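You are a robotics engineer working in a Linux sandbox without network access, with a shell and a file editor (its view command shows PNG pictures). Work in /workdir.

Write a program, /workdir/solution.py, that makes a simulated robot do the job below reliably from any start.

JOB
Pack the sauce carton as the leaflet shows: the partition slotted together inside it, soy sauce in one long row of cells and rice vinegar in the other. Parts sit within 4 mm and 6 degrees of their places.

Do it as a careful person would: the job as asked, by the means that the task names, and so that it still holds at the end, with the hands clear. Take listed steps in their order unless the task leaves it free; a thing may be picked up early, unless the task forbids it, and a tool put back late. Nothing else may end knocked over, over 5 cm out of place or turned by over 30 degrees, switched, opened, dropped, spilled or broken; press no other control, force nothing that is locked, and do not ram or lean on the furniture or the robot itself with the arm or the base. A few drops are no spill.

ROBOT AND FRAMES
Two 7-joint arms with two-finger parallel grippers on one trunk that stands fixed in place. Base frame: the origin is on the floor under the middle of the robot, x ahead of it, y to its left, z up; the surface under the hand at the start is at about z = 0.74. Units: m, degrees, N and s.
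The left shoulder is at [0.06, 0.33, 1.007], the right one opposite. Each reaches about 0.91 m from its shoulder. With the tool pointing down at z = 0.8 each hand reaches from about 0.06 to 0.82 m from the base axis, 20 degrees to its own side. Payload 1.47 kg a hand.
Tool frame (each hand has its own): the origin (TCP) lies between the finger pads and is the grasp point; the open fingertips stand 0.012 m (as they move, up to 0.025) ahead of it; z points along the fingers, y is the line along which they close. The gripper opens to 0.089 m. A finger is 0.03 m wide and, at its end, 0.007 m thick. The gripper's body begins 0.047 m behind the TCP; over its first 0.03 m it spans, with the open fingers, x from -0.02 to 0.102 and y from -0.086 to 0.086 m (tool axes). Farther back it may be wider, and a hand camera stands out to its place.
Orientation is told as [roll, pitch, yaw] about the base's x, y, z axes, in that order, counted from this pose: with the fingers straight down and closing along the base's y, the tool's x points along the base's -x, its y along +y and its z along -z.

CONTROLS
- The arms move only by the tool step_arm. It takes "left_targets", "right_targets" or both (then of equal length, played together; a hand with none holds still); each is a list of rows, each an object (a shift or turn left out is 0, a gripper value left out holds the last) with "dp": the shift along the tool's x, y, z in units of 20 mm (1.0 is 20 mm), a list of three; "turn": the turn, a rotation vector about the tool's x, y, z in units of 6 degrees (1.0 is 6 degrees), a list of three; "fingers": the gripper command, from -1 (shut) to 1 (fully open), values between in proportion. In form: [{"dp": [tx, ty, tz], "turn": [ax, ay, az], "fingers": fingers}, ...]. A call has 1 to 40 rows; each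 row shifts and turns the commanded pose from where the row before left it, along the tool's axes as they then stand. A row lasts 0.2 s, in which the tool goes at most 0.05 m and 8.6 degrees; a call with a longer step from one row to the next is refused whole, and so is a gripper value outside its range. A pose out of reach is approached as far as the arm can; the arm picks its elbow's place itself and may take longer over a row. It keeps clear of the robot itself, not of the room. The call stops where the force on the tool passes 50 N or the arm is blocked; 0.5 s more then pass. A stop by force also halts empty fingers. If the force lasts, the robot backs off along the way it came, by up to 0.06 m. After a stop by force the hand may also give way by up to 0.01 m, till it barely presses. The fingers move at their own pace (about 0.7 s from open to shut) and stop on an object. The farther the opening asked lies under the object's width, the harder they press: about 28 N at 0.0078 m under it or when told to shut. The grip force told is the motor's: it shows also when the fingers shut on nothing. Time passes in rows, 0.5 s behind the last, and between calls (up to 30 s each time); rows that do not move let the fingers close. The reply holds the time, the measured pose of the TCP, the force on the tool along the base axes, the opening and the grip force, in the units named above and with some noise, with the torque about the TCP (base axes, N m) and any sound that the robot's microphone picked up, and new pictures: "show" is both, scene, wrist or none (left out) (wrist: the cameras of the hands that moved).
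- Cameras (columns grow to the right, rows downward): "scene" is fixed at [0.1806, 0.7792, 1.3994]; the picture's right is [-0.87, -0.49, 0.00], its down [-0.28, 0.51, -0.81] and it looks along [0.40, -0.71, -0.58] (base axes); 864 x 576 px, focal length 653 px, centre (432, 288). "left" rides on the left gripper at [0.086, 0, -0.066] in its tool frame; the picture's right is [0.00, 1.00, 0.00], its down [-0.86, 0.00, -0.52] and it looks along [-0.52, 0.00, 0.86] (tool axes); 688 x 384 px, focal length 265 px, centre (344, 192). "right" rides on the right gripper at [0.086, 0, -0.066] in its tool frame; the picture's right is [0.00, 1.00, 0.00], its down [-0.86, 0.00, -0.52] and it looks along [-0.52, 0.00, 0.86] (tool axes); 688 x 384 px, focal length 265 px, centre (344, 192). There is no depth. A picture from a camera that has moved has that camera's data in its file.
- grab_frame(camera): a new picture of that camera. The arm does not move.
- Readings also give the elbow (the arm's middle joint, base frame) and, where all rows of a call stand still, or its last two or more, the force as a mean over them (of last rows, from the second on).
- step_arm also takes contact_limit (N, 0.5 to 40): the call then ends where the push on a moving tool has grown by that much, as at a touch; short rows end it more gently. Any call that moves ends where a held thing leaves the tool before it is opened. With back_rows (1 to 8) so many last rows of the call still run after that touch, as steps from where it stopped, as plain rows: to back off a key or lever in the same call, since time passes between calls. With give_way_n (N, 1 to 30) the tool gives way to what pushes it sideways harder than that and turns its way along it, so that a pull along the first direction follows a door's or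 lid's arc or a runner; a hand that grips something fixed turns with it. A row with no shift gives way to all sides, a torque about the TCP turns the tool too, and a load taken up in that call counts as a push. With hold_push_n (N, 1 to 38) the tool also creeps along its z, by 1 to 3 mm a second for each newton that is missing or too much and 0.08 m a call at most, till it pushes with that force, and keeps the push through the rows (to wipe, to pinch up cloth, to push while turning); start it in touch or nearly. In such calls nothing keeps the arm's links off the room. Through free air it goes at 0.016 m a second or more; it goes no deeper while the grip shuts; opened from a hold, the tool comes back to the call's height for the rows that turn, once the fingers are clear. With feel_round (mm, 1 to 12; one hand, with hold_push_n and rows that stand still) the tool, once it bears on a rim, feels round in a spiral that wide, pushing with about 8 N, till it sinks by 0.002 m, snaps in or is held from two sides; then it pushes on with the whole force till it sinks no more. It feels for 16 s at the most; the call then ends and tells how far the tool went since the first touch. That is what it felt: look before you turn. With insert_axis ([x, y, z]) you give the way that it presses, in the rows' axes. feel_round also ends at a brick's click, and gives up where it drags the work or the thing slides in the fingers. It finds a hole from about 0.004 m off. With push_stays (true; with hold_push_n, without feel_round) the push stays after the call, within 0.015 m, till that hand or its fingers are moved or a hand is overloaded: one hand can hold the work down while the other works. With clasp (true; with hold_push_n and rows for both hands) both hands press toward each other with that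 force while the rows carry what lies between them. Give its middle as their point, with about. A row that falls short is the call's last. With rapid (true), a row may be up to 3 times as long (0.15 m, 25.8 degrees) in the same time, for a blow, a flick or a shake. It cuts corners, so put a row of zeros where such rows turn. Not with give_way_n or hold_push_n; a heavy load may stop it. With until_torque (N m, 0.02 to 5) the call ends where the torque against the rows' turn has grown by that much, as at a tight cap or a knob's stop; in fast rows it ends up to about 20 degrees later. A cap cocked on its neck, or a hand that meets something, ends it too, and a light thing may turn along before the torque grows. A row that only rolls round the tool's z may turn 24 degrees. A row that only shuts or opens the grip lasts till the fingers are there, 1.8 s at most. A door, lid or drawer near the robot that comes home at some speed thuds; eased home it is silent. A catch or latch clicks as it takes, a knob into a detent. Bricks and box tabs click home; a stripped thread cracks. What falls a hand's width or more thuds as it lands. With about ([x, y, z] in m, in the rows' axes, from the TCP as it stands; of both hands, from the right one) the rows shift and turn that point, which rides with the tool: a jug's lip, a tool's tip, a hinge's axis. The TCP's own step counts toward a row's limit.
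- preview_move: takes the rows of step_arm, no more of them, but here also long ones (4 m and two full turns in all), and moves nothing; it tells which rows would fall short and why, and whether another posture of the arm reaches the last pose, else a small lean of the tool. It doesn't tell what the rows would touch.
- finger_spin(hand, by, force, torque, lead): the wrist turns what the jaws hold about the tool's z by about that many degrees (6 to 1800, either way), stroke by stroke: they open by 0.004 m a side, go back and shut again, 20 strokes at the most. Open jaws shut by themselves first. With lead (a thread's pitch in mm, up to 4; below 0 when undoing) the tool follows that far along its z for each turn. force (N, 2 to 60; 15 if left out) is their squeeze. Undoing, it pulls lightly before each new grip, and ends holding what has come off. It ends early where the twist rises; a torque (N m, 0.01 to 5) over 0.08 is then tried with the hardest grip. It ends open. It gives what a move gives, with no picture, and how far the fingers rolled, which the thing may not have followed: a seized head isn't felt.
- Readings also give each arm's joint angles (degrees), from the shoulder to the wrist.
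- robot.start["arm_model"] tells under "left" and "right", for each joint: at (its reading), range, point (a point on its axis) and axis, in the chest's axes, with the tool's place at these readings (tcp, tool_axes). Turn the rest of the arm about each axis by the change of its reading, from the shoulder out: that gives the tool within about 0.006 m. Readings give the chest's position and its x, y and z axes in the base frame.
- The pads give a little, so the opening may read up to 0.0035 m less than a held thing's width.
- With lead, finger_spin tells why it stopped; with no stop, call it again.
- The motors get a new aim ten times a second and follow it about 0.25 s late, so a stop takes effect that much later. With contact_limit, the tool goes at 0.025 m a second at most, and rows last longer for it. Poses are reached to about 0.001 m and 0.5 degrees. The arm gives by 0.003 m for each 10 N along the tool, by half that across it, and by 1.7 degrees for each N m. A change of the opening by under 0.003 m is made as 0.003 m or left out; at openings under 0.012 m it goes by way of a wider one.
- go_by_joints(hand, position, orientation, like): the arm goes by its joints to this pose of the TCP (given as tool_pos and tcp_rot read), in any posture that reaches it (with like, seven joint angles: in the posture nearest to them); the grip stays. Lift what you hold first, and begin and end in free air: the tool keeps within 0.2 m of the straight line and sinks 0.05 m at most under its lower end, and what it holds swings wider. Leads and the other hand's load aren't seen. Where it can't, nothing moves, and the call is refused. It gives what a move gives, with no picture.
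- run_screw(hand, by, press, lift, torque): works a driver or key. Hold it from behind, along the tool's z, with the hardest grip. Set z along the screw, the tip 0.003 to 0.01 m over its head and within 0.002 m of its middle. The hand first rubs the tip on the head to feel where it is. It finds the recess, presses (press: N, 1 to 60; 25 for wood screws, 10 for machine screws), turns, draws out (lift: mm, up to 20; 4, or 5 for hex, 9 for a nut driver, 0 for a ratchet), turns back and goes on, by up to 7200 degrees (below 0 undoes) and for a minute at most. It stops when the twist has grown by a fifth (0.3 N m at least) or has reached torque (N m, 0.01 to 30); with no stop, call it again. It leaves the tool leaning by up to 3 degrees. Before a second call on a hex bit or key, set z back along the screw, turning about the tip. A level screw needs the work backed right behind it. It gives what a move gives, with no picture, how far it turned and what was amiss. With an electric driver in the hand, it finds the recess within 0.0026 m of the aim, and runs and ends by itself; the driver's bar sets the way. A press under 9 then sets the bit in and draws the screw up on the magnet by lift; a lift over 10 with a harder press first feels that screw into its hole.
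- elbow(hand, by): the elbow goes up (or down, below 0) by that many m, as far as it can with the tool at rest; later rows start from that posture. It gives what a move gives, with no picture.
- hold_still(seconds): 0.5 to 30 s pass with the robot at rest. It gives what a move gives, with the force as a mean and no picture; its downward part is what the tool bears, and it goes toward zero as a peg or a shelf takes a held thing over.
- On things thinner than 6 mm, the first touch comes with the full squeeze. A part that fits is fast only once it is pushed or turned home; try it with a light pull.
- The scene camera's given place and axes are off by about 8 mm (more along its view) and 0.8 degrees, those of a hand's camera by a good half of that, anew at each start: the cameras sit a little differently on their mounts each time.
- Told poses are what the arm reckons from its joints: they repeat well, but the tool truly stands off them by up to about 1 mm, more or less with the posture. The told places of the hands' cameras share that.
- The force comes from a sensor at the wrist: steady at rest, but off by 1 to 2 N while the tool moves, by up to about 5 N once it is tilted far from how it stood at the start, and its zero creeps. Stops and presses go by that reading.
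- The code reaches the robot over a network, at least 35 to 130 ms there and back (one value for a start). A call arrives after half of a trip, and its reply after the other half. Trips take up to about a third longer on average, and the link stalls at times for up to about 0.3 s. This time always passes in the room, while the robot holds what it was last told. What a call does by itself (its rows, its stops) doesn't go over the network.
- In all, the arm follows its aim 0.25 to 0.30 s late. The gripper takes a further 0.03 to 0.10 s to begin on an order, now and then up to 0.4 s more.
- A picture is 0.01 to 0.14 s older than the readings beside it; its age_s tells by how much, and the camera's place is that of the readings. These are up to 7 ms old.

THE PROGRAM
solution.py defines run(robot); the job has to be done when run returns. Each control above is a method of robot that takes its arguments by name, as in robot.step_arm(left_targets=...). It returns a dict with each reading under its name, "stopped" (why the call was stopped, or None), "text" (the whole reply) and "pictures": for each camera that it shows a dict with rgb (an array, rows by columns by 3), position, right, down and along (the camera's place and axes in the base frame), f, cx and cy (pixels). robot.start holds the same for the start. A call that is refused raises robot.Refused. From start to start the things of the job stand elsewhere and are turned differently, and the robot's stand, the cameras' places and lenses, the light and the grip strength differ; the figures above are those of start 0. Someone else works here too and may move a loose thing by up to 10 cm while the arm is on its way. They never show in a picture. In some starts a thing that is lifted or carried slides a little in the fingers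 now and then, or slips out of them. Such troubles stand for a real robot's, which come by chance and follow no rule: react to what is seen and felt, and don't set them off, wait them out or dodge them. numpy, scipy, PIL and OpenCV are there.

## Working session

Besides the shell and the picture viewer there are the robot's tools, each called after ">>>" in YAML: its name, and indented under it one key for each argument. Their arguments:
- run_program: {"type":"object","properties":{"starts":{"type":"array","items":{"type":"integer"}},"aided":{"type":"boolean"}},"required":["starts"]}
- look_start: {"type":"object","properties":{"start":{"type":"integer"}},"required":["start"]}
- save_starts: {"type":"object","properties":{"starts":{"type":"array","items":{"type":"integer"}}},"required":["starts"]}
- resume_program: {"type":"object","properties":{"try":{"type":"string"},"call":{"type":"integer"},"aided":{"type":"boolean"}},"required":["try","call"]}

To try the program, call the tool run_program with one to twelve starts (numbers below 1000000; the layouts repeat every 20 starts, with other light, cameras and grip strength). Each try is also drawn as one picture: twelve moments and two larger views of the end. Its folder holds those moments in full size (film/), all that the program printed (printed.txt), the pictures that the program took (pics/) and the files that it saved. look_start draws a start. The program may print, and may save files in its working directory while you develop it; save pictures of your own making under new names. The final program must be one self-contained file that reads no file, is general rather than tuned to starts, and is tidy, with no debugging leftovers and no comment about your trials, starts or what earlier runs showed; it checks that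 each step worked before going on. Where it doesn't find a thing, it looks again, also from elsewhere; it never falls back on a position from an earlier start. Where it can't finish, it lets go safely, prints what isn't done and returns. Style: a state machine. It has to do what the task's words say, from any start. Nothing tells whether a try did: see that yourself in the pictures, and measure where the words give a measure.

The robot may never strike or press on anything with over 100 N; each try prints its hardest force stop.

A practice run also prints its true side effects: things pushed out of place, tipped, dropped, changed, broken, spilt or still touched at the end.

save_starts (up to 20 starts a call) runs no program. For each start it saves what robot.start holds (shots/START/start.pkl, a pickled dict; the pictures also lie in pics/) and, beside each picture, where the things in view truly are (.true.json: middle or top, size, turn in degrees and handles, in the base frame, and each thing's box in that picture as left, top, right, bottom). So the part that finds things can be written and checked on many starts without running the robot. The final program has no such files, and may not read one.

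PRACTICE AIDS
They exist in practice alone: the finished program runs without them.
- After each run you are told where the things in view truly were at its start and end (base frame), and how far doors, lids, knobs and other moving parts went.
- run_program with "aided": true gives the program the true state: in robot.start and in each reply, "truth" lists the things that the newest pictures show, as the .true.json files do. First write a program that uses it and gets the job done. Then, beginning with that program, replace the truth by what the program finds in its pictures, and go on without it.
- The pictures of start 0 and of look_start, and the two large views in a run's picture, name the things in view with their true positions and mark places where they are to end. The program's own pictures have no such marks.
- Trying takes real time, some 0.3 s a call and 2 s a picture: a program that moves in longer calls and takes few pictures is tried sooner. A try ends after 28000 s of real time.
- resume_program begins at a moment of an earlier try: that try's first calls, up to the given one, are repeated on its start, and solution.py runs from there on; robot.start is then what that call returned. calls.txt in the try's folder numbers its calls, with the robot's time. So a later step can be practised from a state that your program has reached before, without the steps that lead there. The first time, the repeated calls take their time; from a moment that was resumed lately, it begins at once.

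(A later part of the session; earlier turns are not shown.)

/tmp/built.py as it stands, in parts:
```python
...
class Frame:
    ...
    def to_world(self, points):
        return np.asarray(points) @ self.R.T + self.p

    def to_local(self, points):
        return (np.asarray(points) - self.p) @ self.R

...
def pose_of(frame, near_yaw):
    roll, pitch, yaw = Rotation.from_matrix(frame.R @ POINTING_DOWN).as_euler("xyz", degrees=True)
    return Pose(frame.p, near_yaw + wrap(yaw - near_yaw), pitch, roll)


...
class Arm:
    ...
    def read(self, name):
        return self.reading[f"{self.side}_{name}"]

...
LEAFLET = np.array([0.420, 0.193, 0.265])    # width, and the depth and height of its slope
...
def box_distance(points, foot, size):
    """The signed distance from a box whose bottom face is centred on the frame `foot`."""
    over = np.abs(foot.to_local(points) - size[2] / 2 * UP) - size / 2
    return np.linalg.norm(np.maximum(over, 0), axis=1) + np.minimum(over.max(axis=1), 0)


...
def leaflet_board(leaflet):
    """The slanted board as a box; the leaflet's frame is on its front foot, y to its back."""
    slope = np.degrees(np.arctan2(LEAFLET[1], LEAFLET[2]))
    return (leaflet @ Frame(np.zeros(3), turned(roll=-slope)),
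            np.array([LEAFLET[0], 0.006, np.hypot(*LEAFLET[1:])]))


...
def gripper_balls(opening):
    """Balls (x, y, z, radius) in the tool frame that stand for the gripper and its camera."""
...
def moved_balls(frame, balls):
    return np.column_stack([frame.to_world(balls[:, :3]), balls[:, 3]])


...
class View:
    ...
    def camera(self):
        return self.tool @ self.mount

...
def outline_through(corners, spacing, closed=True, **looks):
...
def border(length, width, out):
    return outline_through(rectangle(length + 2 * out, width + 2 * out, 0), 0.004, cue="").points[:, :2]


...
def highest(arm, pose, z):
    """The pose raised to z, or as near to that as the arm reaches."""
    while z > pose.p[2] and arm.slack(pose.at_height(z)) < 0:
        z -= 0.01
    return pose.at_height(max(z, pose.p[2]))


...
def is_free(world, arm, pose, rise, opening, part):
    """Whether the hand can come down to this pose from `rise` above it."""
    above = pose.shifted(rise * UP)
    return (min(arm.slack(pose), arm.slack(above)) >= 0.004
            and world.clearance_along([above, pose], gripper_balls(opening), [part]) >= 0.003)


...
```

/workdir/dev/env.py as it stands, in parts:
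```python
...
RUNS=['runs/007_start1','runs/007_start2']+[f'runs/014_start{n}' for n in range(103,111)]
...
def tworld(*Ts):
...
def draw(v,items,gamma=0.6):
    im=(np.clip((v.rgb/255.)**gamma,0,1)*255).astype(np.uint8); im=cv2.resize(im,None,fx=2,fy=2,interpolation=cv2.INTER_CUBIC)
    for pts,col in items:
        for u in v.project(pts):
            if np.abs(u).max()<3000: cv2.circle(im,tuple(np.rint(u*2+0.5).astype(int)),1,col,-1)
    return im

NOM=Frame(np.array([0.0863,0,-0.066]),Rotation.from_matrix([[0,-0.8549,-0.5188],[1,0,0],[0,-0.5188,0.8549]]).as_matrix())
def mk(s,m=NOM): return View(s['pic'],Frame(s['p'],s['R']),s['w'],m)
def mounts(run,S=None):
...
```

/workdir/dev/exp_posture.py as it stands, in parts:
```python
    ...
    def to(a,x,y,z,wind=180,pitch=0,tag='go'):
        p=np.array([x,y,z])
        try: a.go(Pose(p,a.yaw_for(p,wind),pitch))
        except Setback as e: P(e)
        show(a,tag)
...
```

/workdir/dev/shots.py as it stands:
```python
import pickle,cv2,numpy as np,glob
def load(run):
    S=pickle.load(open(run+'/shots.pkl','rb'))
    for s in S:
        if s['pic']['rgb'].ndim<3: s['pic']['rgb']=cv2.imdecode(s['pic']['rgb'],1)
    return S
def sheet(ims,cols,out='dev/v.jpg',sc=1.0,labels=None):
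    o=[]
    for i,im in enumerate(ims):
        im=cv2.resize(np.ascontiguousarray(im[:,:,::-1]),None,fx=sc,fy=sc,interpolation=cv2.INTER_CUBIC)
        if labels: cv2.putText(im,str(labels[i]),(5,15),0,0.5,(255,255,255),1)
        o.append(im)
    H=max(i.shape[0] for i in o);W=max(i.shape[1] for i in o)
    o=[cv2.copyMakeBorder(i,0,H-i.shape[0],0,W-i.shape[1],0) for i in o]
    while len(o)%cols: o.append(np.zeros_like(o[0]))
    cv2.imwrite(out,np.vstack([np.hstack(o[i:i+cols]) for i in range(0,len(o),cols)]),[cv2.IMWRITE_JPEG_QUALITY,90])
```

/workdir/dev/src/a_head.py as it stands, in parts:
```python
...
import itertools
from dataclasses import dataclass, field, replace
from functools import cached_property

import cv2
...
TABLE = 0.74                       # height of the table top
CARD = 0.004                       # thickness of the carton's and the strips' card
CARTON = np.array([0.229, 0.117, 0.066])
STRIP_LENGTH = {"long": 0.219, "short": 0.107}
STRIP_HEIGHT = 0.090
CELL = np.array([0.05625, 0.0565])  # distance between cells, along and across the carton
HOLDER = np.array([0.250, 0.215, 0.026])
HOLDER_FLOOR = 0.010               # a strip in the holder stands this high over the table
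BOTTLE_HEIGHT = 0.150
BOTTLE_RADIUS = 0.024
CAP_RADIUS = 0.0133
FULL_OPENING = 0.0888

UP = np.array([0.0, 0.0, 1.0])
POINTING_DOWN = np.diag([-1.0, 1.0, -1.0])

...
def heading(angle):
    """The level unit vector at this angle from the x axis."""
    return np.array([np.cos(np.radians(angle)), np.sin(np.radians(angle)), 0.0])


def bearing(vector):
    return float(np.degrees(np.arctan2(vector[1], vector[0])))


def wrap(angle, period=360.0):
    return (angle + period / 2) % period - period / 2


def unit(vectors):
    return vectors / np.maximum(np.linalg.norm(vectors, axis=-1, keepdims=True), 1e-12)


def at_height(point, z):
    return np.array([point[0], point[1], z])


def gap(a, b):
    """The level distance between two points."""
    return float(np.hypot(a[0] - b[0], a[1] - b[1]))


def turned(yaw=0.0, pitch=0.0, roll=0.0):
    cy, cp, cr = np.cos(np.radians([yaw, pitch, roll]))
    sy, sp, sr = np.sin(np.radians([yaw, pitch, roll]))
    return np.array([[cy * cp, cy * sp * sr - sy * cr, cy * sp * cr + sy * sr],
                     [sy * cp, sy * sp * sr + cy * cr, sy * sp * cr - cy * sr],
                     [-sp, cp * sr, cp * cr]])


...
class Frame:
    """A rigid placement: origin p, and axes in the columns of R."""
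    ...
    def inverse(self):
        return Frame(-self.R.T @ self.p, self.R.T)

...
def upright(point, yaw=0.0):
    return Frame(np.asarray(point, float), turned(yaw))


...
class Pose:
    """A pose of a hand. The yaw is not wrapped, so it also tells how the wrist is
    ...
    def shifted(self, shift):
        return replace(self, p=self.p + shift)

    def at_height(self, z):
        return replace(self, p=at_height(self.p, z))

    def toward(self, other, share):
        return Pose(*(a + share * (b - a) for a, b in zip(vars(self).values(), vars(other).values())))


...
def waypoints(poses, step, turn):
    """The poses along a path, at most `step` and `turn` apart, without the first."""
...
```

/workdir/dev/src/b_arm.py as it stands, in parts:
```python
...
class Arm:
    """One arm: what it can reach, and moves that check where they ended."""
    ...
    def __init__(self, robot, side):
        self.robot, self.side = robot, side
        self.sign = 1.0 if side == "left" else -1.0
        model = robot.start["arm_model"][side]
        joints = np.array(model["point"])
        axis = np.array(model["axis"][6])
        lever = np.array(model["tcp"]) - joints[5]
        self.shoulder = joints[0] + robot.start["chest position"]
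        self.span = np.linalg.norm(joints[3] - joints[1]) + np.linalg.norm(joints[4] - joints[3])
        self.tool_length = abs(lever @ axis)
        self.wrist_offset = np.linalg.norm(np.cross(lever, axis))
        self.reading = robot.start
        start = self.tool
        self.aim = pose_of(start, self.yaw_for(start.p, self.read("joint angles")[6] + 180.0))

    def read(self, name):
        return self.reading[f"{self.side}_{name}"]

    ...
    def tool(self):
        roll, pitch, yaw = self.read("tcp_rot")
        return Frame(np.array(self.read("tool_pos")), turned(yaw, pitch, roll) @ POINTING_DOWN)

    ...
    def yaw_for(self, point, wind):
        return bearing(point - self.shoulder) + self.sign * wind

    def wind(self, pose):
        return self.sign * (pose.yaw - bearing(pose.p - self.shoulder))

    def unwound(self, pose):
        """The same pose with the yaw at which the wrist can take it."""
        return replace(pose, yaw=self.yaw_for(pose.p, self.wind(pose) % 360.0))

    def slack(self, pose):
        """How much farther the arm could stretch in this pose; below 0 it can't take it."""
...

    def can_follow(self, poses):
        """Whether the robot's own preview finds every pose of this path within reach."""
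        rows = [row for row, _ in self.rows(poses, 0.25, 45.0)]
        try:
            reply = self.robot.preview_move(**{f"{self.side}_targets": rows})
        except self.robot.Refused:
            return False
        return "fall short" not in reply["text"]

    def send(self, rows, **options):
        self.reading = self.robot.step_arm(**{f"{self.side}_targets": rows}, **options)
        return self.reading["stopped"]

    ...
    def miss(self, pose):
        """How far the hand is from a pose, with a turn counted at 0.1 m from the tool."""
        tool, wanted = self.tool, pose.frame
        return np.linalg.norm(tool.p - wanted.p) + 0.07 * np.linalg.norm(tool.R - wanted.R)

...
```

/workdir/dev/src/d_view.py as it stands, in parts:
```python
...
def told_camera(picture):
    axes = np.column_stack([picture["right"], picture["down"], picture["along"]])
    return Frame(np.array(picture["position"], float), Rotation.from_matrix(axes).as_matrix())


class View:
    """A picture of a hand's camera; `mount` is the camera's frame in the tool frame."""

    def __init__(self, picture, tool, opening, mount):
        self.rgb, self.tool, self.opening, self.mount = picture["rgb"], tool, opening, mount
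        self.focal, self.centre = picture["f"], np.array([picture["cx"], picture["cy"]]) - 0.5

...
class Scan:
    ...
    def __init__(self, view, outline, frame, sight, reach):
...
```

```bash
cd /workdir; cat > /tmp/t.py <<'E'
exec(open('dev/env.py').read())
run=RUNS[9]; S=load(run); M=mounts(run,S); ims=[];lab=[]
W=tworld(*[s['truth'] for s in S[:14]])
print([t for t in S[0]['truth'] if 'leaf' in t['name']])
k=[i for i,s in enumerate(S) if s['tag']=='setback']; print(k)
for s in [S[2],S[8],S[k[-1]-1],S[k[-1]]]:
    v=mk(s,M[s['cam']]); Wn=tworld(s['truth']); lf=Wn.leaflet or W.leaflet
    pts=lf.to_world(outline_through([(x * LEAFLET[0] / 2, up * LEAFLET[1], up * LEAFLET[2]) for x, up in ((1, 1), (-1, 1), (-1, 0), (1, 0))],0.004,cue='').points)
    ims.append(draw(v,[(pts,(255,0,0))])); lab.append(s['tag'])
    b=moved_balls(v.tool,gripper_balls(s['w'])); d=box_distance(b[:,:3],*leaflet_board(W.leaflet))-b[:,3]; print(s['tag'],d.min(),gripper_balls(s['w'])[d.argmin()],pose_of(v.tool,0))
sheet(ims,2,sc=0.55,labels=lab)
E
python3 /tmp/t.py
```

```text
[]
[44, 49, 60]
survey 0.25770783136683095 [ 0.011  -0.0484  0.008   0.004 ] Pose(p=array([ 0.6808, -0.359 ,  1.1101]), yaw=np.float64(177.3), pitch=np.float64(31.199999999999992), roll=np.float64(-0.200000000000013))
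survey 0.1561960531796173 [ 0.011  -0.0484  0.008   0.004 ] Pose(p=array([0.6637, 0.1325, 1.1093]), yaw=np.float64(161.89999999999998), pitch=np.float64(31.099999999999998), roll=np.float64(-0.09999999999999377))
above soy 0.019045272198620403 [ 0.011      -0.0302      0.00681227  0.005     ] Pose(p=array([ 0.7357, -0.14  ,  0.9503]), yaw=np.float64(-164.39999999999998), pitch=np.float64(15.300000000000002), roll=np.float64(0.0))
setback 0.008235451300258986 [ 0.094  0.    -0.079  0.028] Pose(p=array([ 0.7358, -0.14  ,  0.8863]), yaw=np.float64(-164.19999999999996), pitch=np.float64(15.199999999999996), roll=np.float64(0.2000000000000003))
```

View /workdir/dev/v.jpg

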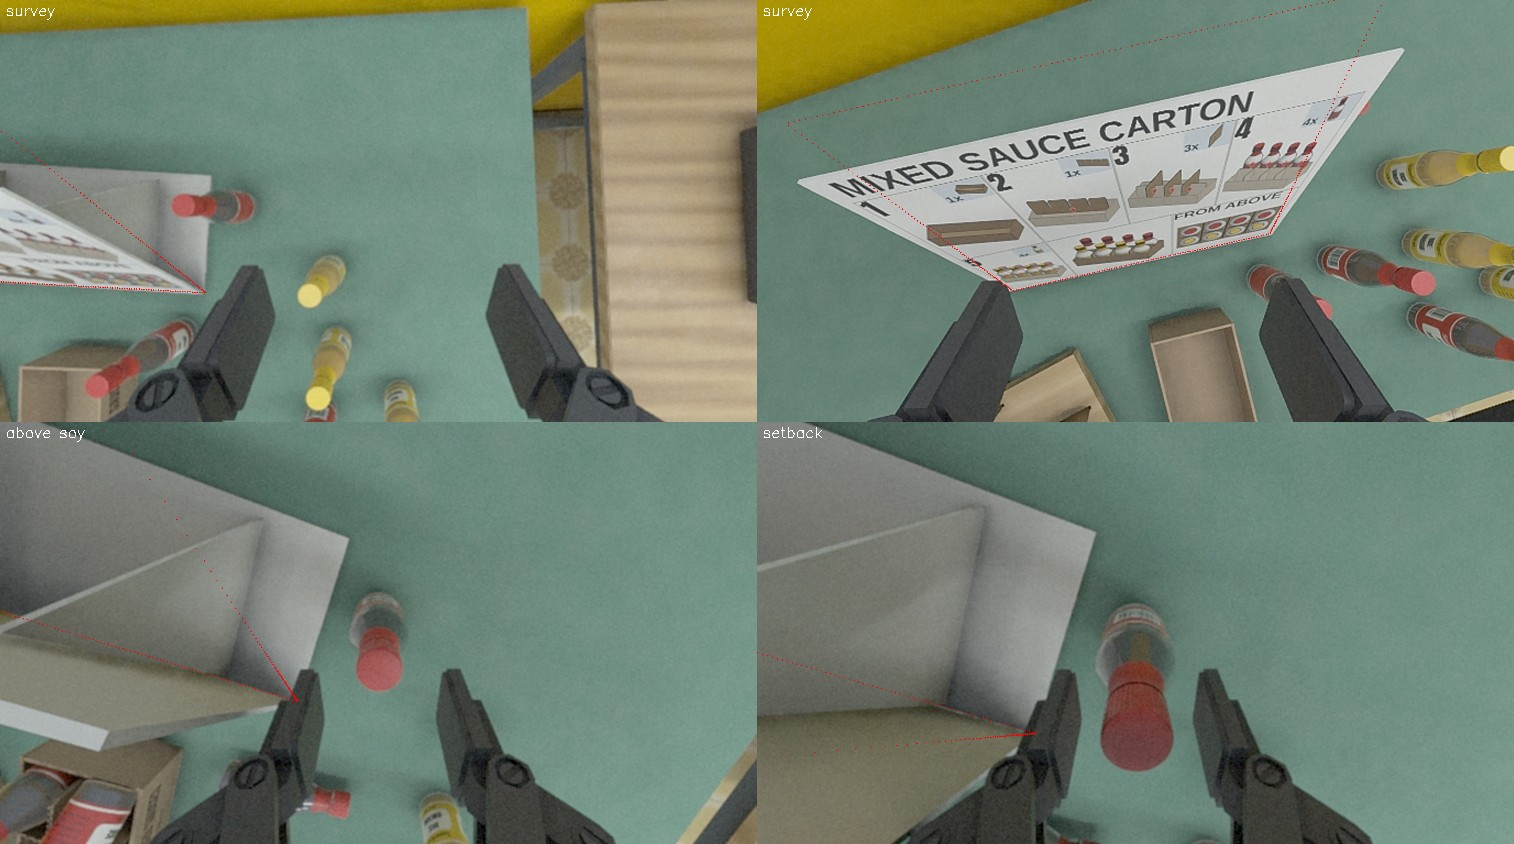

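```bash
cd /workdir; cat > /tmp/t.py <<'E'
exec(open('dev/env.py').read())
run=RUNS[9]; S=load(run); M=mounts(run,S)
W=tworld(*[s['truth'] for s in S[:14]])
print([t for t in S[8]['truth'] if 'leaf' in t['name']])
def back(v,px,z):
    d=v.camera.R@np.r_[(np.array(px)-v.centre)/v.focal,1]; return v.camera.p+d*(z-v.camera.p[2])/d[2]
v=mk(S[8],M['left'])
for z in (1.0,1.005): print([np.round(W.leaflet.to_local(back(v,px,z)),4) for px in ((36.4,165.5),(588,43.6))])
print([np.round(W.leaflet.to_local(back(v,px,0.743)),4) for px in (((1010-757)/1.1,291/1.1),((1273-757)/1.1,234/1.1))])
v=mk(S[2],M['right']); print([np.round(W.leaflet.to_local(back(v,px,0.743)),4) for px in ((211/1.1,176/1.1),(205/1.1,293/1.1))])
for n in range(0,20):
    for f in glob.glob(f'shots/{n}/pics/*.true.json'):
        t=[t for t in json.load(open(f))['things'] if 'leaf' in t['name']]
        if t: print(n,t[0]['centre'],t[0]['size'],t[0]['yaw'],end='; '); break
E
python3 /tmp/t.py
```

```text
[{'name': 'leaflet', 'centre': [0.717, 0.13, 0.873], 'size': [0.42, 0.193, 0.265], 'yaw': -96.0, 'tilt': 0, 'foot_top_z': [0.74, 1.005]}]
[array([-0.2166,  0.1537,  0.26  ]), array([0.2164, 0.1526, 0.26  ])]
[array([-0.2111,  0.152 ,  0.265 ]), array([0.2114, 0.151 , 0.265 ])]
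[array([-0.2121, -0.    ,  0.003 ]), array([ 0.2139, -0.0021,  0.003 ])]
[array([0.2113, 0.1911, 0.003 ]), array([ 0.2113, -0.0003,  0.003 ])]
7 [0.772, -0.042, 0.873] [0.42, 0.193, 0.265] -90.0; 9 [0.681, 0.088, 0.873] [0.42, 0.193, 0.265] -82.0; 10 [0.717, 0.13, 0.873] [0.42, 0.193, 0.265] -96.0; 14 [0.799, -0.005, 0.873] [0.42, 0.193, 0.265] -98.0; 16 [0.752, -0.02, 0.873] [0.42, 0.193, 0.265] -83.0; 19 [0.743, 0.162, 0.873] [0.42, 0.193, 0.265] -98.0; 
```

```bash
cd /workdir; cp -r dev/src dev/src_old; python3 - <<'E'
import re
def sub(path, old, new, count=1):
    s=open(path).read(); assert old in s, (path, old); open(path,'w').write(s.replace(old,new,count))
A='dev/src/a_head.py'
sub(A,'''from dataclasses import dataclass, field, replace
''','''from dataclasses import dataclass, field, replace
from enum import Enum, auto
''')
sub(A,'''HOLDER_FLOOR = 0.010               # a strip in the holder stands this high over the table
BOTTLE_HEIGHT = 0.150
BOTTLE_RADIUS = 0.024
CAP_RADIUS = 0.0133
FULL_OPENING = 0.0888

UP = np.array([0.0, 0.0, 1.0])
''','''HOLDER_SLOTS = [("long", [0.0, 0.025, 0.010]), ("short", [0.058, -0.035, 0.010]),
                ("short", [-0.058, -0.090, 0.010]), ("short", [-0.058, 0.090, 0.010])]
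BOTTLE_HEIGHT = 0.150
BOTTLE_RADIUS = 0.024
CAP_RADIUS = 0.0133
BOTTLE_PROFILE = np.array([[0.000, BOTTLE_RADIUS], [0.072, BOTTLE_RADIUS], [0.090, 0.0210], [0.108, 0.0150],
                           [0.120, 0.0115], [0.128, CAP_RADIUS], [BOTTLE_HEIGHT, CAP_RADIUS]])
LEAFLET = np.array([0.420, 0.152, 0.265])   # width, and the depth and height of its slope
LEAFLET_BASE = np.array([0.420, 0.193, 0.004])
FULL_OPENING = 0.0888

SAUCES = ("soy", "vinegar")
NAMES = {"long": "long strip", "short": "short strip", "soy": "soy sauce bottle", "vinegar": "rice vinegar bottle"}

ORIGIN = np.zeros(3)
UP = np.array([0.0, 0.0, 1.0])
''')
E
cat > dev/src/c_world.py <<'E'
# ----------------------------------------------------------------------------------
# What is on the table, and what a hand may run into
# ----------------------------------------------------------------------------------
@dataclass(frozen=True)
class Seat:
    """The place of a part in the carton, counted in cells from the carton's middle."""
    kind: str
    along: float = 0.0
    across: float = 0.0

    def frame(self, carton):
        return carton @ upright([*(CELL * (self.along, self.across)), CARD], 90 if self.kind == "short" else 0)


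SEATS = ([Seat("long")] + [Seat("short", along) for along in (0, 1, -1)]
         + [Seat(kind, along, across) for kind, across in zip(SAUCES, (0.5, -0.5)) for along in (1.5, 0.5, -0.5, -1.5)])


@dataclass(eq=False)
class Part:
    """A strip or a bottle. Its frame stands in the middle of its foot, z up, and for a
    strip x along its length. It has a seat once it is packed."""
    kind: str
    frame: Frame
    seat: Seat = None

    @property
    def is_strip(self):
        return self.kind in STRIP_LENGTH

    @property
    def is_lying(self):
        return self.frame.lean > 20

    @property
    def size(self):
        return np.array([STRIP_LENGTH[self.kind], CARD, STRIP_HEIGHT])

    def balls(self):
        """Balls (x, y, z, radius) in its own frame that together stand for its shape."""
        if self.is_strip:
            half = STRIP_LENGTH[self.kind] / 2 - CARD
            return np.array([[x, 0, z, CARD] for x in np.linspace(-half, half, 9)
                             for z in np.linspace(CARD, STRIP_HEIGHT - CARD, 4)])
        foot = [[*(0.018 * heading(a))[:2], 0.006, 0.006] for a in range(0, 360, 45)]
        body = [[0, 0, z, BOTTLE_RADIUS] for z in (0.024, 0.05, 0.075)]
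        return np.array(foot + body + [[0, 0, z, 0.016] for z in (0.110, 0.138)])

    def hulls(self):
        """The corners of convex bodies that together stand for its shape."""
        if self.is_strip:
            return [box_corners(self.frame, self.size)]
        rings = [[r * heading(a) + z * UP for a in range(0, 360, 30)] for z, r in BOTTLE_PROFILE]
        return [self.frame.to_world(np.vstack(piece)) for piece in (rings[:4], rings[3:])]

    def distance(self, points):
        if self.is_strip:
            return box_distance(points, self.frame, self.size)
        local = self.frame.to_local(points)
        side = np.hypot(local[:, 0], local[:, 1]) - np.interp(local[:, 2], *BOTTLE_PROFILE.T)
        end = np.abs(local[:, 2] - BOTTLE_HEIGHT / 2) - BOTTLE_HEIGHT / 2
        return np.hypot(np.maximum(side, 0), np.maximum(end, 0)) + np.minimum(np.maximum(side, end), 0)


def box_distance(points, foot, size):
    """The signed distance from a box whose bottom face is centred on the frame `foot`."""
    over = np.abs(foot.to_local(points) - size[2] / 2 * UP) - size / 2
    return np.linalg.norm(np.maximum(over, 0), axis=1) + np.minimum(over.max(axis=1), 0)


def box_corners(foot, size):
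    return foot.to_world(size * np.array(list(itertools.product((-0.5, 0.5), (-0.5, 0.5), (0, 1)))))


def carton_walls(carton):
    length, width, height = CARTON
    return ([(carton @ upright([0, side * (width - CARD) / 2, 0]), np.array([length, CARD, height]))
             for side in (1, -1)]
            + [(carton @ upright([side * (length - CARD) / 2, 0, 0]), np.array([CARD, width, height]))
               for side in (1, -1)])


def leaflet_boxes(leaflet):
    """The slanted board and its base; the leaflet's frame is on its front foot, y to its back."""
    slope = np.degrees(np.arctan2(LEAFLET[1], LEAFLET[2]))
    return [(leaflet @ Frame(ORIGIN, turned(roll=-slope)), np.array([LEAFLET[0], 0.008, np.hypot(*LEAFLET[1:])])),
            (leaflet @ upright([0, LEAFLET_BASE[1] / 2, 0]), LEAFLET_BASE)]


def fingertip(opening):
    """How far the fingertips stand ahead of the tool point."""
    return 0.025 - 0.013 * (opening / FULL_OPENING) ** 2


def gripper_balls(opening):
    """Balls (x, y, z, radius) in the tool frame that stand for the gripper and its camera."""
    half, tip = opening / 2, fingertip(opening)
    finger = [[x, half + r, tip - back, r] for x in (-0.011, 0, 0.011)
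              for back, r in ((0.004, 0.004), (0.014, 0.005), (0.026, 0.006), (0.038, 0.007))]
    links = [[x, half + 0.014, tip - 0.052, 0.011] for x in (-0.008, 0.008)]
    links += [[0, 0.028 + 0.7 * half, tip - 0.076, 0.021], [0, 0.038 + 0.5 * half, -0.075, 0.026],
              [0, 0.018, -0.105, 0.040], [0, 0.018, -0.140, 0.040]]
    side = np.array(finger + links)
    rest = [[0.094, 0, -0.079, 0.028], [0.065, 0, -0.110, 0.020], [-0.060, 0, -0.135, 0.030],
            [0, 0, -0.190, 0.050], [0, 0, -0.250, 0.065]]
    return np.vstack([side, side * [1, -1, 1, 1], rest])


def moved_balls(frame, balls):
    return np.column_stack([frame.to_world(balls[:, :3]), balls[:, 3]])


@dataclass
class World:
    """Where the things were last seen. `bare` lists points with bare table around them."""
    carton: Frame = None
    holder: Frame = None
    leaflet: Frame = None
    parts: list = field(default_factory=list)
    bare: list = field(default_factory=list)

    def loose(self, *kinds):
        return [part for part in self.parts if part.kind in kinds and not part.seat]

    def packed(self):
        return [part for part in self.parts if part.seat]

    def open_seats(self):
        return [seat for seat in SEATS if all(part.seat != seat for part in self.parts)]

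    def move_carton(self, carton):
        """Take in a new place of the carton; what is packed goes with it. While it is
        empty, its y axis (the side of the soy sauce) points away from the robot."""
        if self.packed():
            carton = upright(carton.p, self.carton.yaw + wrap(carton.yaw - self.carton.yaw, 180))
            for part in self.packed():
                part.frame = carton @ self.carton.inverse() @ part.frame
        elif carton.R[:, 1] @ heading(20) < 0:
            carton = carton @ upright(ORIGIN, 180)
        self.carton = carton

    def boxes(self):
        return ((carton_walls(self.carton) if self.carton else [])
                + ([(self.holder, HOLDER)] if self.holder else [])
                + (leaflet_boxes(self.leaflet) if self.leaflet else []))

    def without(self, *parts):
        return replace(self, parts=[part for part in self.parts if part not in parts])

    def hulls(self):
        return [box_corners(*box) for box in self.boxes()] + [hull for part in self.parts for hull in part.hulls()]

    def clearance(self, balls):
        """The smallest gap between these balls and anything on the table."""
        points = balls[:, :3]
        distances = [points[:, 2] - TABLE]
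        distances += [box_distance(points, *box) for box in self.boxes()]
        distances += [part.distance(points) for part in self.parts]
        return float((np.min(distances, axis=0) - balls[:, 3]).min())

    def clearance_along(self, poses, balls):
        steps = [poses[0]] + waypoints(poses, 0.012, 6.0)
        return self.clearance(np.vstack([moved_balls(pose.frame, balls) for pose in steps]))


E
cat > dev/src/e_plan.py <<'E'
# ----------------------------------------------------------------------------------
# Planning
# ----------------------------------------------------------------------------------
PARTITION_TOP = TABLE + CARD + STRIP_HEIGHT
WINDS = (180, 150, 210, 120, 240, 90, 270, 60, 300)
LOOK_RISE = 0.07        # the hand looks at a part from this high over its grasp
LIFT = 0.05
SLIDE_ROOM = 0.02       # kept free under a carried part, where the arm's reach allows


def highest(arm, pose, z):
    """The pose raised to z, or as near to that as the arm reaches."""
    while z > pose.p[2] and arm.slack(pose.at_height(z)) < 0:
        z -= 0.005
    return pose.at_height(max(z, pose.p[2]))


def same_pose(a, b):
    return np.linalg.norm(a.p - b.p) < 1e-5 and abs(a.yaw - b.yaw) + abs(a.pitch - b.pitch) < 1e-3


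def route(world, arm, start, goal, balls, room=0.0):
    """A low path from start to goal (up, across, down) that is in reach and keeps the
    balls, given in the tool frame, clear of everything; None if there is none."""
    wanted = min(0.014, *(world.clearance(moved_balls(pose.frame, balls)) - 0.001 for pose in (start, goal)))
    middle = start.toward(goal, 0.5)
    inward = unit(at_height(arm.shoulder - middle.p, 0))
    across = np.cross(UP, unit(at_height(goal.p - start.p, 0)))

    def path_at(z, detour):
        via = [] if detour is None else [middle.shifted(detour).at_height(z)]
        path = [start, highest(arm, start, z), *via, highest(arm, goal, z)]
        path = [start] + [b for a, b in zip(path, path[1:]) if not same_pose(a, b) and not same_pose(b, goal)] + [goal]
        in_reach = all(arm.slack(pose) >= min(0.0, arm.slack(start)) for pose in waypoints(path, 0.04, 15.0))
        return path[1:] if in_reach and world.clearance_along(path, balls) >= wanted else None

    for detour in (None, 0.08 * inward, 0.09 * across, -0.09 * across, 0.18 * inward, -0.12 * inward):
        for z in max(start.p[2], goal.p[2]) + np.array([0, 0.02, 0.045, 0.075, 0.11, 0.15, 0.2]):
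            path = path_at(z, detour)
            if path:
                return (room and path_at(z + room, detour)) or path
    return None


def viewpoint(world, arm, target, wind, pitch, distance):
    """A pose from which the hand's camera sees the target, or None."""
    hand = Pose(ORIGIN, arm.yaw_for(target, wind), pitch)
    camera = hand.frame @ arm.mount
    pose = hand.shifted(target - camera.to_world(distance * unit(np.array([0, -0.15, 1]))))
    for back in (0, 0.04, 0.08, 0.12, 0.16):
        nearer = pose.shifted(back * unit(at_height(arm.shoulder - pose.p, 0)))
        if arm.slack(nearer) > 0.005 and world.clearance(moved_balls(nearer.frame, gripper_balls(FULL_OPENING))) > 0.03:
            return nearer
    return None


def holds(part):
    """The ways to hold a part, best first: its frame in the tool frame. A lying bottle
    is taken by its body, aslant, so that a quarter turn of the wrist stands it up."""
    if part.is_lying:
        return [Pose(np.array([0.007 * np.sign(pitch), 0, 0.062]), 0, pitch).frame.inverse()
                for pitch in (-50, 60, 75, -60, 50)]
    height = STRIP_HEIGHT - 0.008 if part.is_strip else BOTTLE_HEIGHT - 0.010
    return [Pose(height * UP, 0, pitch).frame.inverse() for pitch in (0, 15, 25, 33, 40)]


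def hand_poses(arm, part, held, frame):
    """The poses of a hand that holds the part so, when the part stands at the frame."""
    if part.is_strip or frame.lean > 20:
        turns = (0, 180)
    else:
        turns = [arm.yaw_for(frame.p, wind) - pose_of(frame @ held.inverse(), 0).yaw for wind in WINDS]
    tools = [frame @ upright(ORIGIN, turn) @ held.inverse() for turn in turns]
    poses = [arm.unwound(pose_of(tool, 0)) for tool in tools if tool.R[2, 2] < 0]
    return sorted(poses, key=lambda pose: round(abs(arm.wind(pose) - 180), -1))


def jaw_width(part, held):
    """The opening with which the fingers come to a part and leave it."""
    if part.is_strip:
        return 0.030
    return 0.074 if held.inverse().p[2] < 0.1 else 0.046


def is_free(world, arm, pose, rise, opening, margin):
    """Whether the hand can come down to this pose from `rise` above it."""
    above = pose.shifted(rise * UP)
    return (min(arm.slack(pose), arm.slack(above)) >= 0.004
            and world.clearance_along([above, pose], gripper_balls(opening)) >= margin)


def hover_rise(part, seat):
    """How far over its place a part is held before it goes down."""
    if not seat:
        return LIFT
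    return 0.016 + (CARTON[2] - CARD if part.kind == "long" else STRIP_HEIGHT)


def placings(world, arm, part, held, target, seat):
    """The hand's poses that put the part at the target, of those it can come down to."""
    falls = 0.038 if part.kind == "short" and seat else 0.0
    opening = 0.016 if falls else jaw_width(part, held)
    return [pose for pose in hand_poses(arm, part, held, target)
            if is_free(world, arm, pose.shifted(falls * UP), hover_rise(part, seat) - falls, opening, 0.002)]


def laden_balls(part, held):
    return np.vstack([gripper_balls(jaw_width(part, held) - 0.02), moved_balls(held, part.balls())])


@dataclass
class Carry:
    """A way to take a part to its seat, or, without a seat, to a spot outside the carton."""
    arm: Arm
    part: Part
    held: Frame
    pick: Pose
    target: Frame
    seat: Seat = None


def plan_carry(world, arms, part, target, seat=None):
    """The best grasp with which one of the arms can take the part to the target frame."""
    world = world.without(part)
    for margin, arm, held in itertools.product((0.008, 0.002), arms, holds(part)):
        picks = [pose for pose in hand_poses(arm, part, held, part.frame)
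                 if is_free(world, arm, pose, LOOK_RISE, jaw_width(part, held), 0.002 if part.is_lying else margin)]
        places = placings(world, arm, part, held, target, seat) if picks else []
        for pick, place in itertools.product(picks[:2], places[:2]):
            hover = place.shifted(hover_rise(part, seat) * UP)
            if route(world, arm, pick.shifted(LIFT * UP), hover, laden_balls(part, held)):
                return Carry(arm, part, held, pick, target, seat)
    return None


def free_spots(world, near):
    """Frames at which a bottle could be stood on the table, nearest to a point first."""
    spots = [spot for spot in world.bare if world.clearance(np.array([[*at_height(spot, TABLE + 0.07), 0.0]])) > 0.069
             and world.clearance(np.array([[*at_height(spot, TABLE + 0.14), 0.0]])) > 0.08
             and box_distance(spot[None], world.carton, CARTON)[0] > 0.06]
    return [upright(spot) for spot in sorted(spots, key=lambda spot: gap(spot, near))]


def plan_packing(world, arms):
    """The next carry that the leaflet's order allows. A bottle that lies, or that no
    single grasp takes to a seat, goes to a free spot first."""
    kind = world.open_seats()[0].kind
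    seats = [seat for seat in world.open_seats() if seat.kind == kind]
    parts = sorted(world.loose(kind), key=lambda part: gap(part.frame.p, world.carton.p))
    if kind in SAUCES:
        arms = arms[::-1]
        seats.sort(key=lambda seat: -gap(seat.frame(world.carton).p, arms[0].shoulder))

    def to_a_seat(world, part):
        plans = (plan_carry(world, arms, part, seat.frame(world.carton), seat) for seat in seats)
        return next(filter(None, plans), None)

    def to_a_spot(part):
        rest = world.without(part)
        between = (part.frame.p + world.carton.p) / 2 if not part.is_lying else part.frame.p
        for spot in free_spots(rest, between)[:60:2]:
            plan = plan_carry(world, arms, part, spot)
            if plan and to_a_seat(rest, Part(kind, spot)):
                return plan
        return None

    plans = itertools.chain((to_a_spot(part) for part in parts if part.is_lying),
                            (to_a_seat(world, part) for part in parts if not part.is_lying),
                            (to_a_spot(part) for part in parts if not part.is_strip and not part.is_lying))
    return next(filter(None, plans), None)


def seats_in_reach(world, arms, carton, spare):
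    """Whether every part could be held over its seat, with the carton at this frame."""
    def in_reach(seat):
        part = Part(seat.kind, seat.frame(carton))
        return any(arm.slack(pose.shifted(hover_rise(part, seat) * UP)) >= spare
                   for arm in ([min(arms, key=lambda arm: gap(arm.shoulder, world.holder.p))] if part.is_strip else arms)
                   for held in holds(part)[:4] for pose in hand_poses(arm, part, held, part.frame))
    return all(in_reach(seat) for seat in world.open_seats())


def plan_pull(world, arms):
    """The shortest slide of the carton that brings all seats within reach, as an arm,
    its pose behind the leading wall and its shift; None if there is none."""
    others = replace(world, carton=None)
    rim = np.array([[x, y, z, 0.0] for x, y in border(*CARTON[:2], 0)[::3] for z in (0.02, 0.06)])
    for distance, turn in itertools.product(np.arange(0.02, 0.15, 0.01), (0, 90, 180, 270)):
        way = heading(world.carton.yaw + turn)
        swept = [Frame(world.carton.p + share * distance * way, world.carton.R) for share in (0.25, 0.5, 0.75, 1)]
        if not seats_in_reach(world, arms, swept[-1], 0.015) or min(others.clearance(moved_balls(frame, rim)) for frame in swept) < 0.006:
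            continue
        point = at_height(world.carton.p + (CARTON[turn // 90 % 2] / 2 - 0.022) * way, TABLE + CARTON[2] + 0.005)
        for arm, side in itertools.product(arms, (90, -90)):
            pose, shift = arm.unwound(Pose(point, bearing(way) + side)), (distance + 0.008) * way
            if is_free(world, arm, pose, LIFT, 0.0, 0.002) and is_free(others, arm, pose.shifted(shift), LIFT, 0.0, 0.005):
                return arm, pose, shift
    return None


E
python3 - <<'E'
def sub(path, old, new, count=1):
    s=open(path).read(); assert old in s, (path, old); open(path,'w').write(s.replace(old,new,count))
B='dev/src/b_arm.py'
sub(B,'''self.read("joint angles")[6] + 180.0))
''','''self.read("joint angles")[6] + 180.0))
        self.mount = start.inverse() @ told_camera(robot.start["pictures"][side])
        self.calibrated = False
''')
s=open(B).read()
i=s.index('    def can_follow'); j=s.index('    def send')
s=s[:i]+s[j:]
s=s.rstrip('\n')+'''

    def wait(self, seconds):
        self.reading = self.robot.hold_still(seconds=seconds)

    def look(self):
        self.send([{}], show="wrist")
        return View(self.reading["pictures"][self.side], self.tool, self.opening, self.mount, self.side)

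    def rest_pose(self, pitch=0.0):
        """Out of the other arm's way and high over everything."""
        point = np.array([0.30, 0.50 * self.sign, 1.10])
        return Pose(point, self.yaw_for(point, 180), pitch)

    def straighten(self):
        """Go to the rest pose by the joints, into the posture with the elbow on top."""
        pose, joints = self.rest_pose(), self.read("joint angles")
        like = [-self.sign * bearing(pose.p - self.shoulder), joints[1], 0, joints[3], 0, joints[5], 0]
        self.reading = self.robot.go_by_joints(hand=self.side, position=list(pose.p),
                                               orientation=[0, 0, wrap(pose.yaw)], like=like)
        self.aim = pose if self.miss(pose) < 0.005 else pose_of(self.tool, pose.yaw)

    def raise_elbow(self):
        """Keep the elbow on top: when it swings out, the shoulder joint runs to its stop."""
        wrist = self.tool.to_world(-self.tool_length * UP) - self.shoulder
        if abs((self.read("elbow") - self.shoulder) @ np.cross(UP, unit(at_height(wrist, 0)))) > 0.05:
            self.reading = self.robot.elbow(hand=self.side, by=0.2)


'''
open(B,'w').write(s)
D='dev/src/d_view.py'
sub(D,'''    def __init__(self, picture, tool, opening, mount):
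        self.rgb, self.tool, self.opening, self.mount = picture["rgb"], tool, opening, mount
''','''    def __init__(self, picture, tool, opening, mount, side):
        self.rgb, self.tool, self.opening, self.mount, self.side = picture["rgb"], tool, opening, mount, side
''')
sub('dev/env.py',"s['w'],m)","s['w'],m,s['cam'])")
E
cat >> dev/env.py <<'E'

class Rb: pass
def layout(n):
    rb=Rb(); rb.start=pickle.load(open(f'shots/{n}/start.pkl','rb')); T=[]
    for m in (n%20,n%20+20):
        for f in glob.glob(f'shots/{m}/pics/*.true.json'): T.append(json.load(open(f))['things'])
    return rb,tworld(*T)
E
cat > /tmp/t.py <<'E'
exec(open('dev/env.py').read())
for n in range(20):
    rb,W=layout(n); arms=[Arm(rb,'left'),Arm(rb,'right')]; W.move_carton(W.carton)
    if W.holder is None: print(n,'no holder'); continue
    W.bare=[np.array([x,y,TABLE]) for x in np.arange(0.42,0.9,0.04) for y in np.arange(-0.56,0.5,0.04)]
    t0=time.time(); out=[]
    if not seats_in_reach(W,arms,W.carton,0.006):
        p=plan_pull(W,arms); out.append(('pull',p and (p[0].side,np.round(p[2],3))))
        if p: W.move_carton(Frame(W.carton.p+p[2]*(1-0.008/np.linalg.norm(p[2])),W.carton.R))
    while W.open_seats():
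        k=W.open_seats()[0].kind
        if not W.loose(k): W.parts.append(Part(k,W.open_seats()[0].frame(W.carton),W.open_seats()[0])); out.append('?'); continue
        c=plan_packing(W,arms)
        if not c: out.append('NONE '+k+str([np.round(p.frame.p[:2],3) for p in W.loose(k)])); W.parts.append(Part(k,W.open_seats()[0].frame(W.carton),W.open_seats()[0])); continue
        out.append(f"{k[0]}{c.arm.side[0].upper()}{round(c.pick.pitch)}/{round(c.arm.wind(c.pick))}"+('' if c.seat else '*')); c.part.frame=c.target; c.part.seat=c.seat
    print(n,round(time.time()-t0,1),W.leaflet is not None,*out)
E
python3 /tmp/t.py
```

```text
0 0.2 False lL0/271 sL0/99 sL0/263 sL0/265 sR15/180 sR15/180 sR0/180 sR0/180 vR15/180 vR0/180 vR0/180 vR0/180
1 0.3 False lL0/264 sL0/270 sL0/259 sL0/254 sR33/180 sR25/180 sR15/180 sR0/180 vR25/180 vR15/180 vR0/180 vR25/180
2 0.3 True lL0/117 sL0/127 sL0/117 sL0/108 sR0/180 sR0/180 sR0/180 sR0/180 vR0/180 vR0/180 vR0/180 vR0/180
3 0.2 False lL0/110 sL0/119 sL0/108 sL0/102 sR15/180 sR15/180 sR0/180 sR15/180 vR15/180 vR0/180 vR0/180 vR0/180
4 0.2 False lL0/273 sL0/101 sL0/266 sL0/267 sR15/180 sR15/180 sR0/180 sR0/180 vR15/180 vR15/180 vR0/180 vR33/180
5 0.3 False ('pull', ('left', array([-0.027,  0.005,  0.   ]))) lL0/100 sL0/108 sL15/274 sL0/96 sR25/180 sR40/180 sR15/180 sR0/180 vR15/180 vR15/180 vR0/180 vR0/180
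6 0.2 False lL0/268 sL0/96 sL0/259 sL0/262 sR0/180 sR0/180 sR0/180 sR0/180 vR0/180 vR15/180 vR0/180 vR0/180
7 0.2 True lL0/257 sL0/264 sL0/251 sL0/241 sR0/180 sR0/180 sR0/180 sR0/180 vR0/180 vR0/180 vR0/180 vR0/180
8 0.2 False lL0/271 sL0/98 sL0/265 sL0/263 sR15/180 sR15/180 sR0/180 sR0/180 vR0/180 vR0/180 vR0/180 vR0/180
9 0.3 True lL0/104 sL0/118 sL25/275 sL0/273 sR0/180 sR0/180 sR0/180 sR0/180 vR0/180 vR0/180 vR0/180 vR0/180
10 0.3 True lL0/271 sL0/101 sL0/258 sL0/263 sR0/180 sR0/180 sR0/180 sR40/150 vR0/180 vR0/180 vR0/180 vR0/180
11 0.2 False lL0/127 sL0/137 sL0/131 sL0/119 sR0/180 sR0/180 sR0/180 sR0/180 vR0/180 vR0/180 vR0/180 vR25/180
12 0.2 False lL0/97 sL0/104 sL15/272 sL0/271 sR0/180 sR0/180 sR0/180 sR0/180 vR0/180 vR0/180 vR0/180 vR0/180
13 0.3 False lL0/274 sL0/101 sL0/268 sL0/269 sR0/180 sR0/180 sR0/180 sR0/180 vR0/180 vR0/180 vR0/180 vR0/180
14 0.3 True lL0/270 sL0/98 sL0/261 sL0/264 sR0/180 sR0/180 sR0/180 sR0/180 vR0/180 vR0/180 vR0/180 vR0/180
15 0.2 False lL0/241 sL0/243 sL0/239 sL0/229 sR15/180 sR15/180 sR0/180 sR0/180 vR15/180 vR0/180 vR25/180 vR0/180
16 0.2 True lL0/267 sL0/99 sL0/259 sL15/71 sR0/180 sR0/180 sR0/180 sR0/180 vR0/180 vR0/180 vR0/180 vR0/180
17 0.7 False lL0/268 sL0/275 sL0/261 sL0/263 sR15/180 sR15/180 sR0/180 sR0/180 vR15/180 vR15/180 vR0/180 vR0/180
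18 0.3 False ('pull', ('left', array([-0.048, -0.003,  0.   ]))) lL15/263 sL15/268 sL33/259 sL0/255 sR15/180 sR15/180 sR0/180 sR0/180 vR15/180 vR0/180 vR33/180 vR0/180
19 0.2 True lL0/258 sL0/267 sL0/238 sL0/252 sR0/180 sR0/180 sR0/180 sR0/180 vR15/180 vR0/180 vR0/180 vR0/180
```

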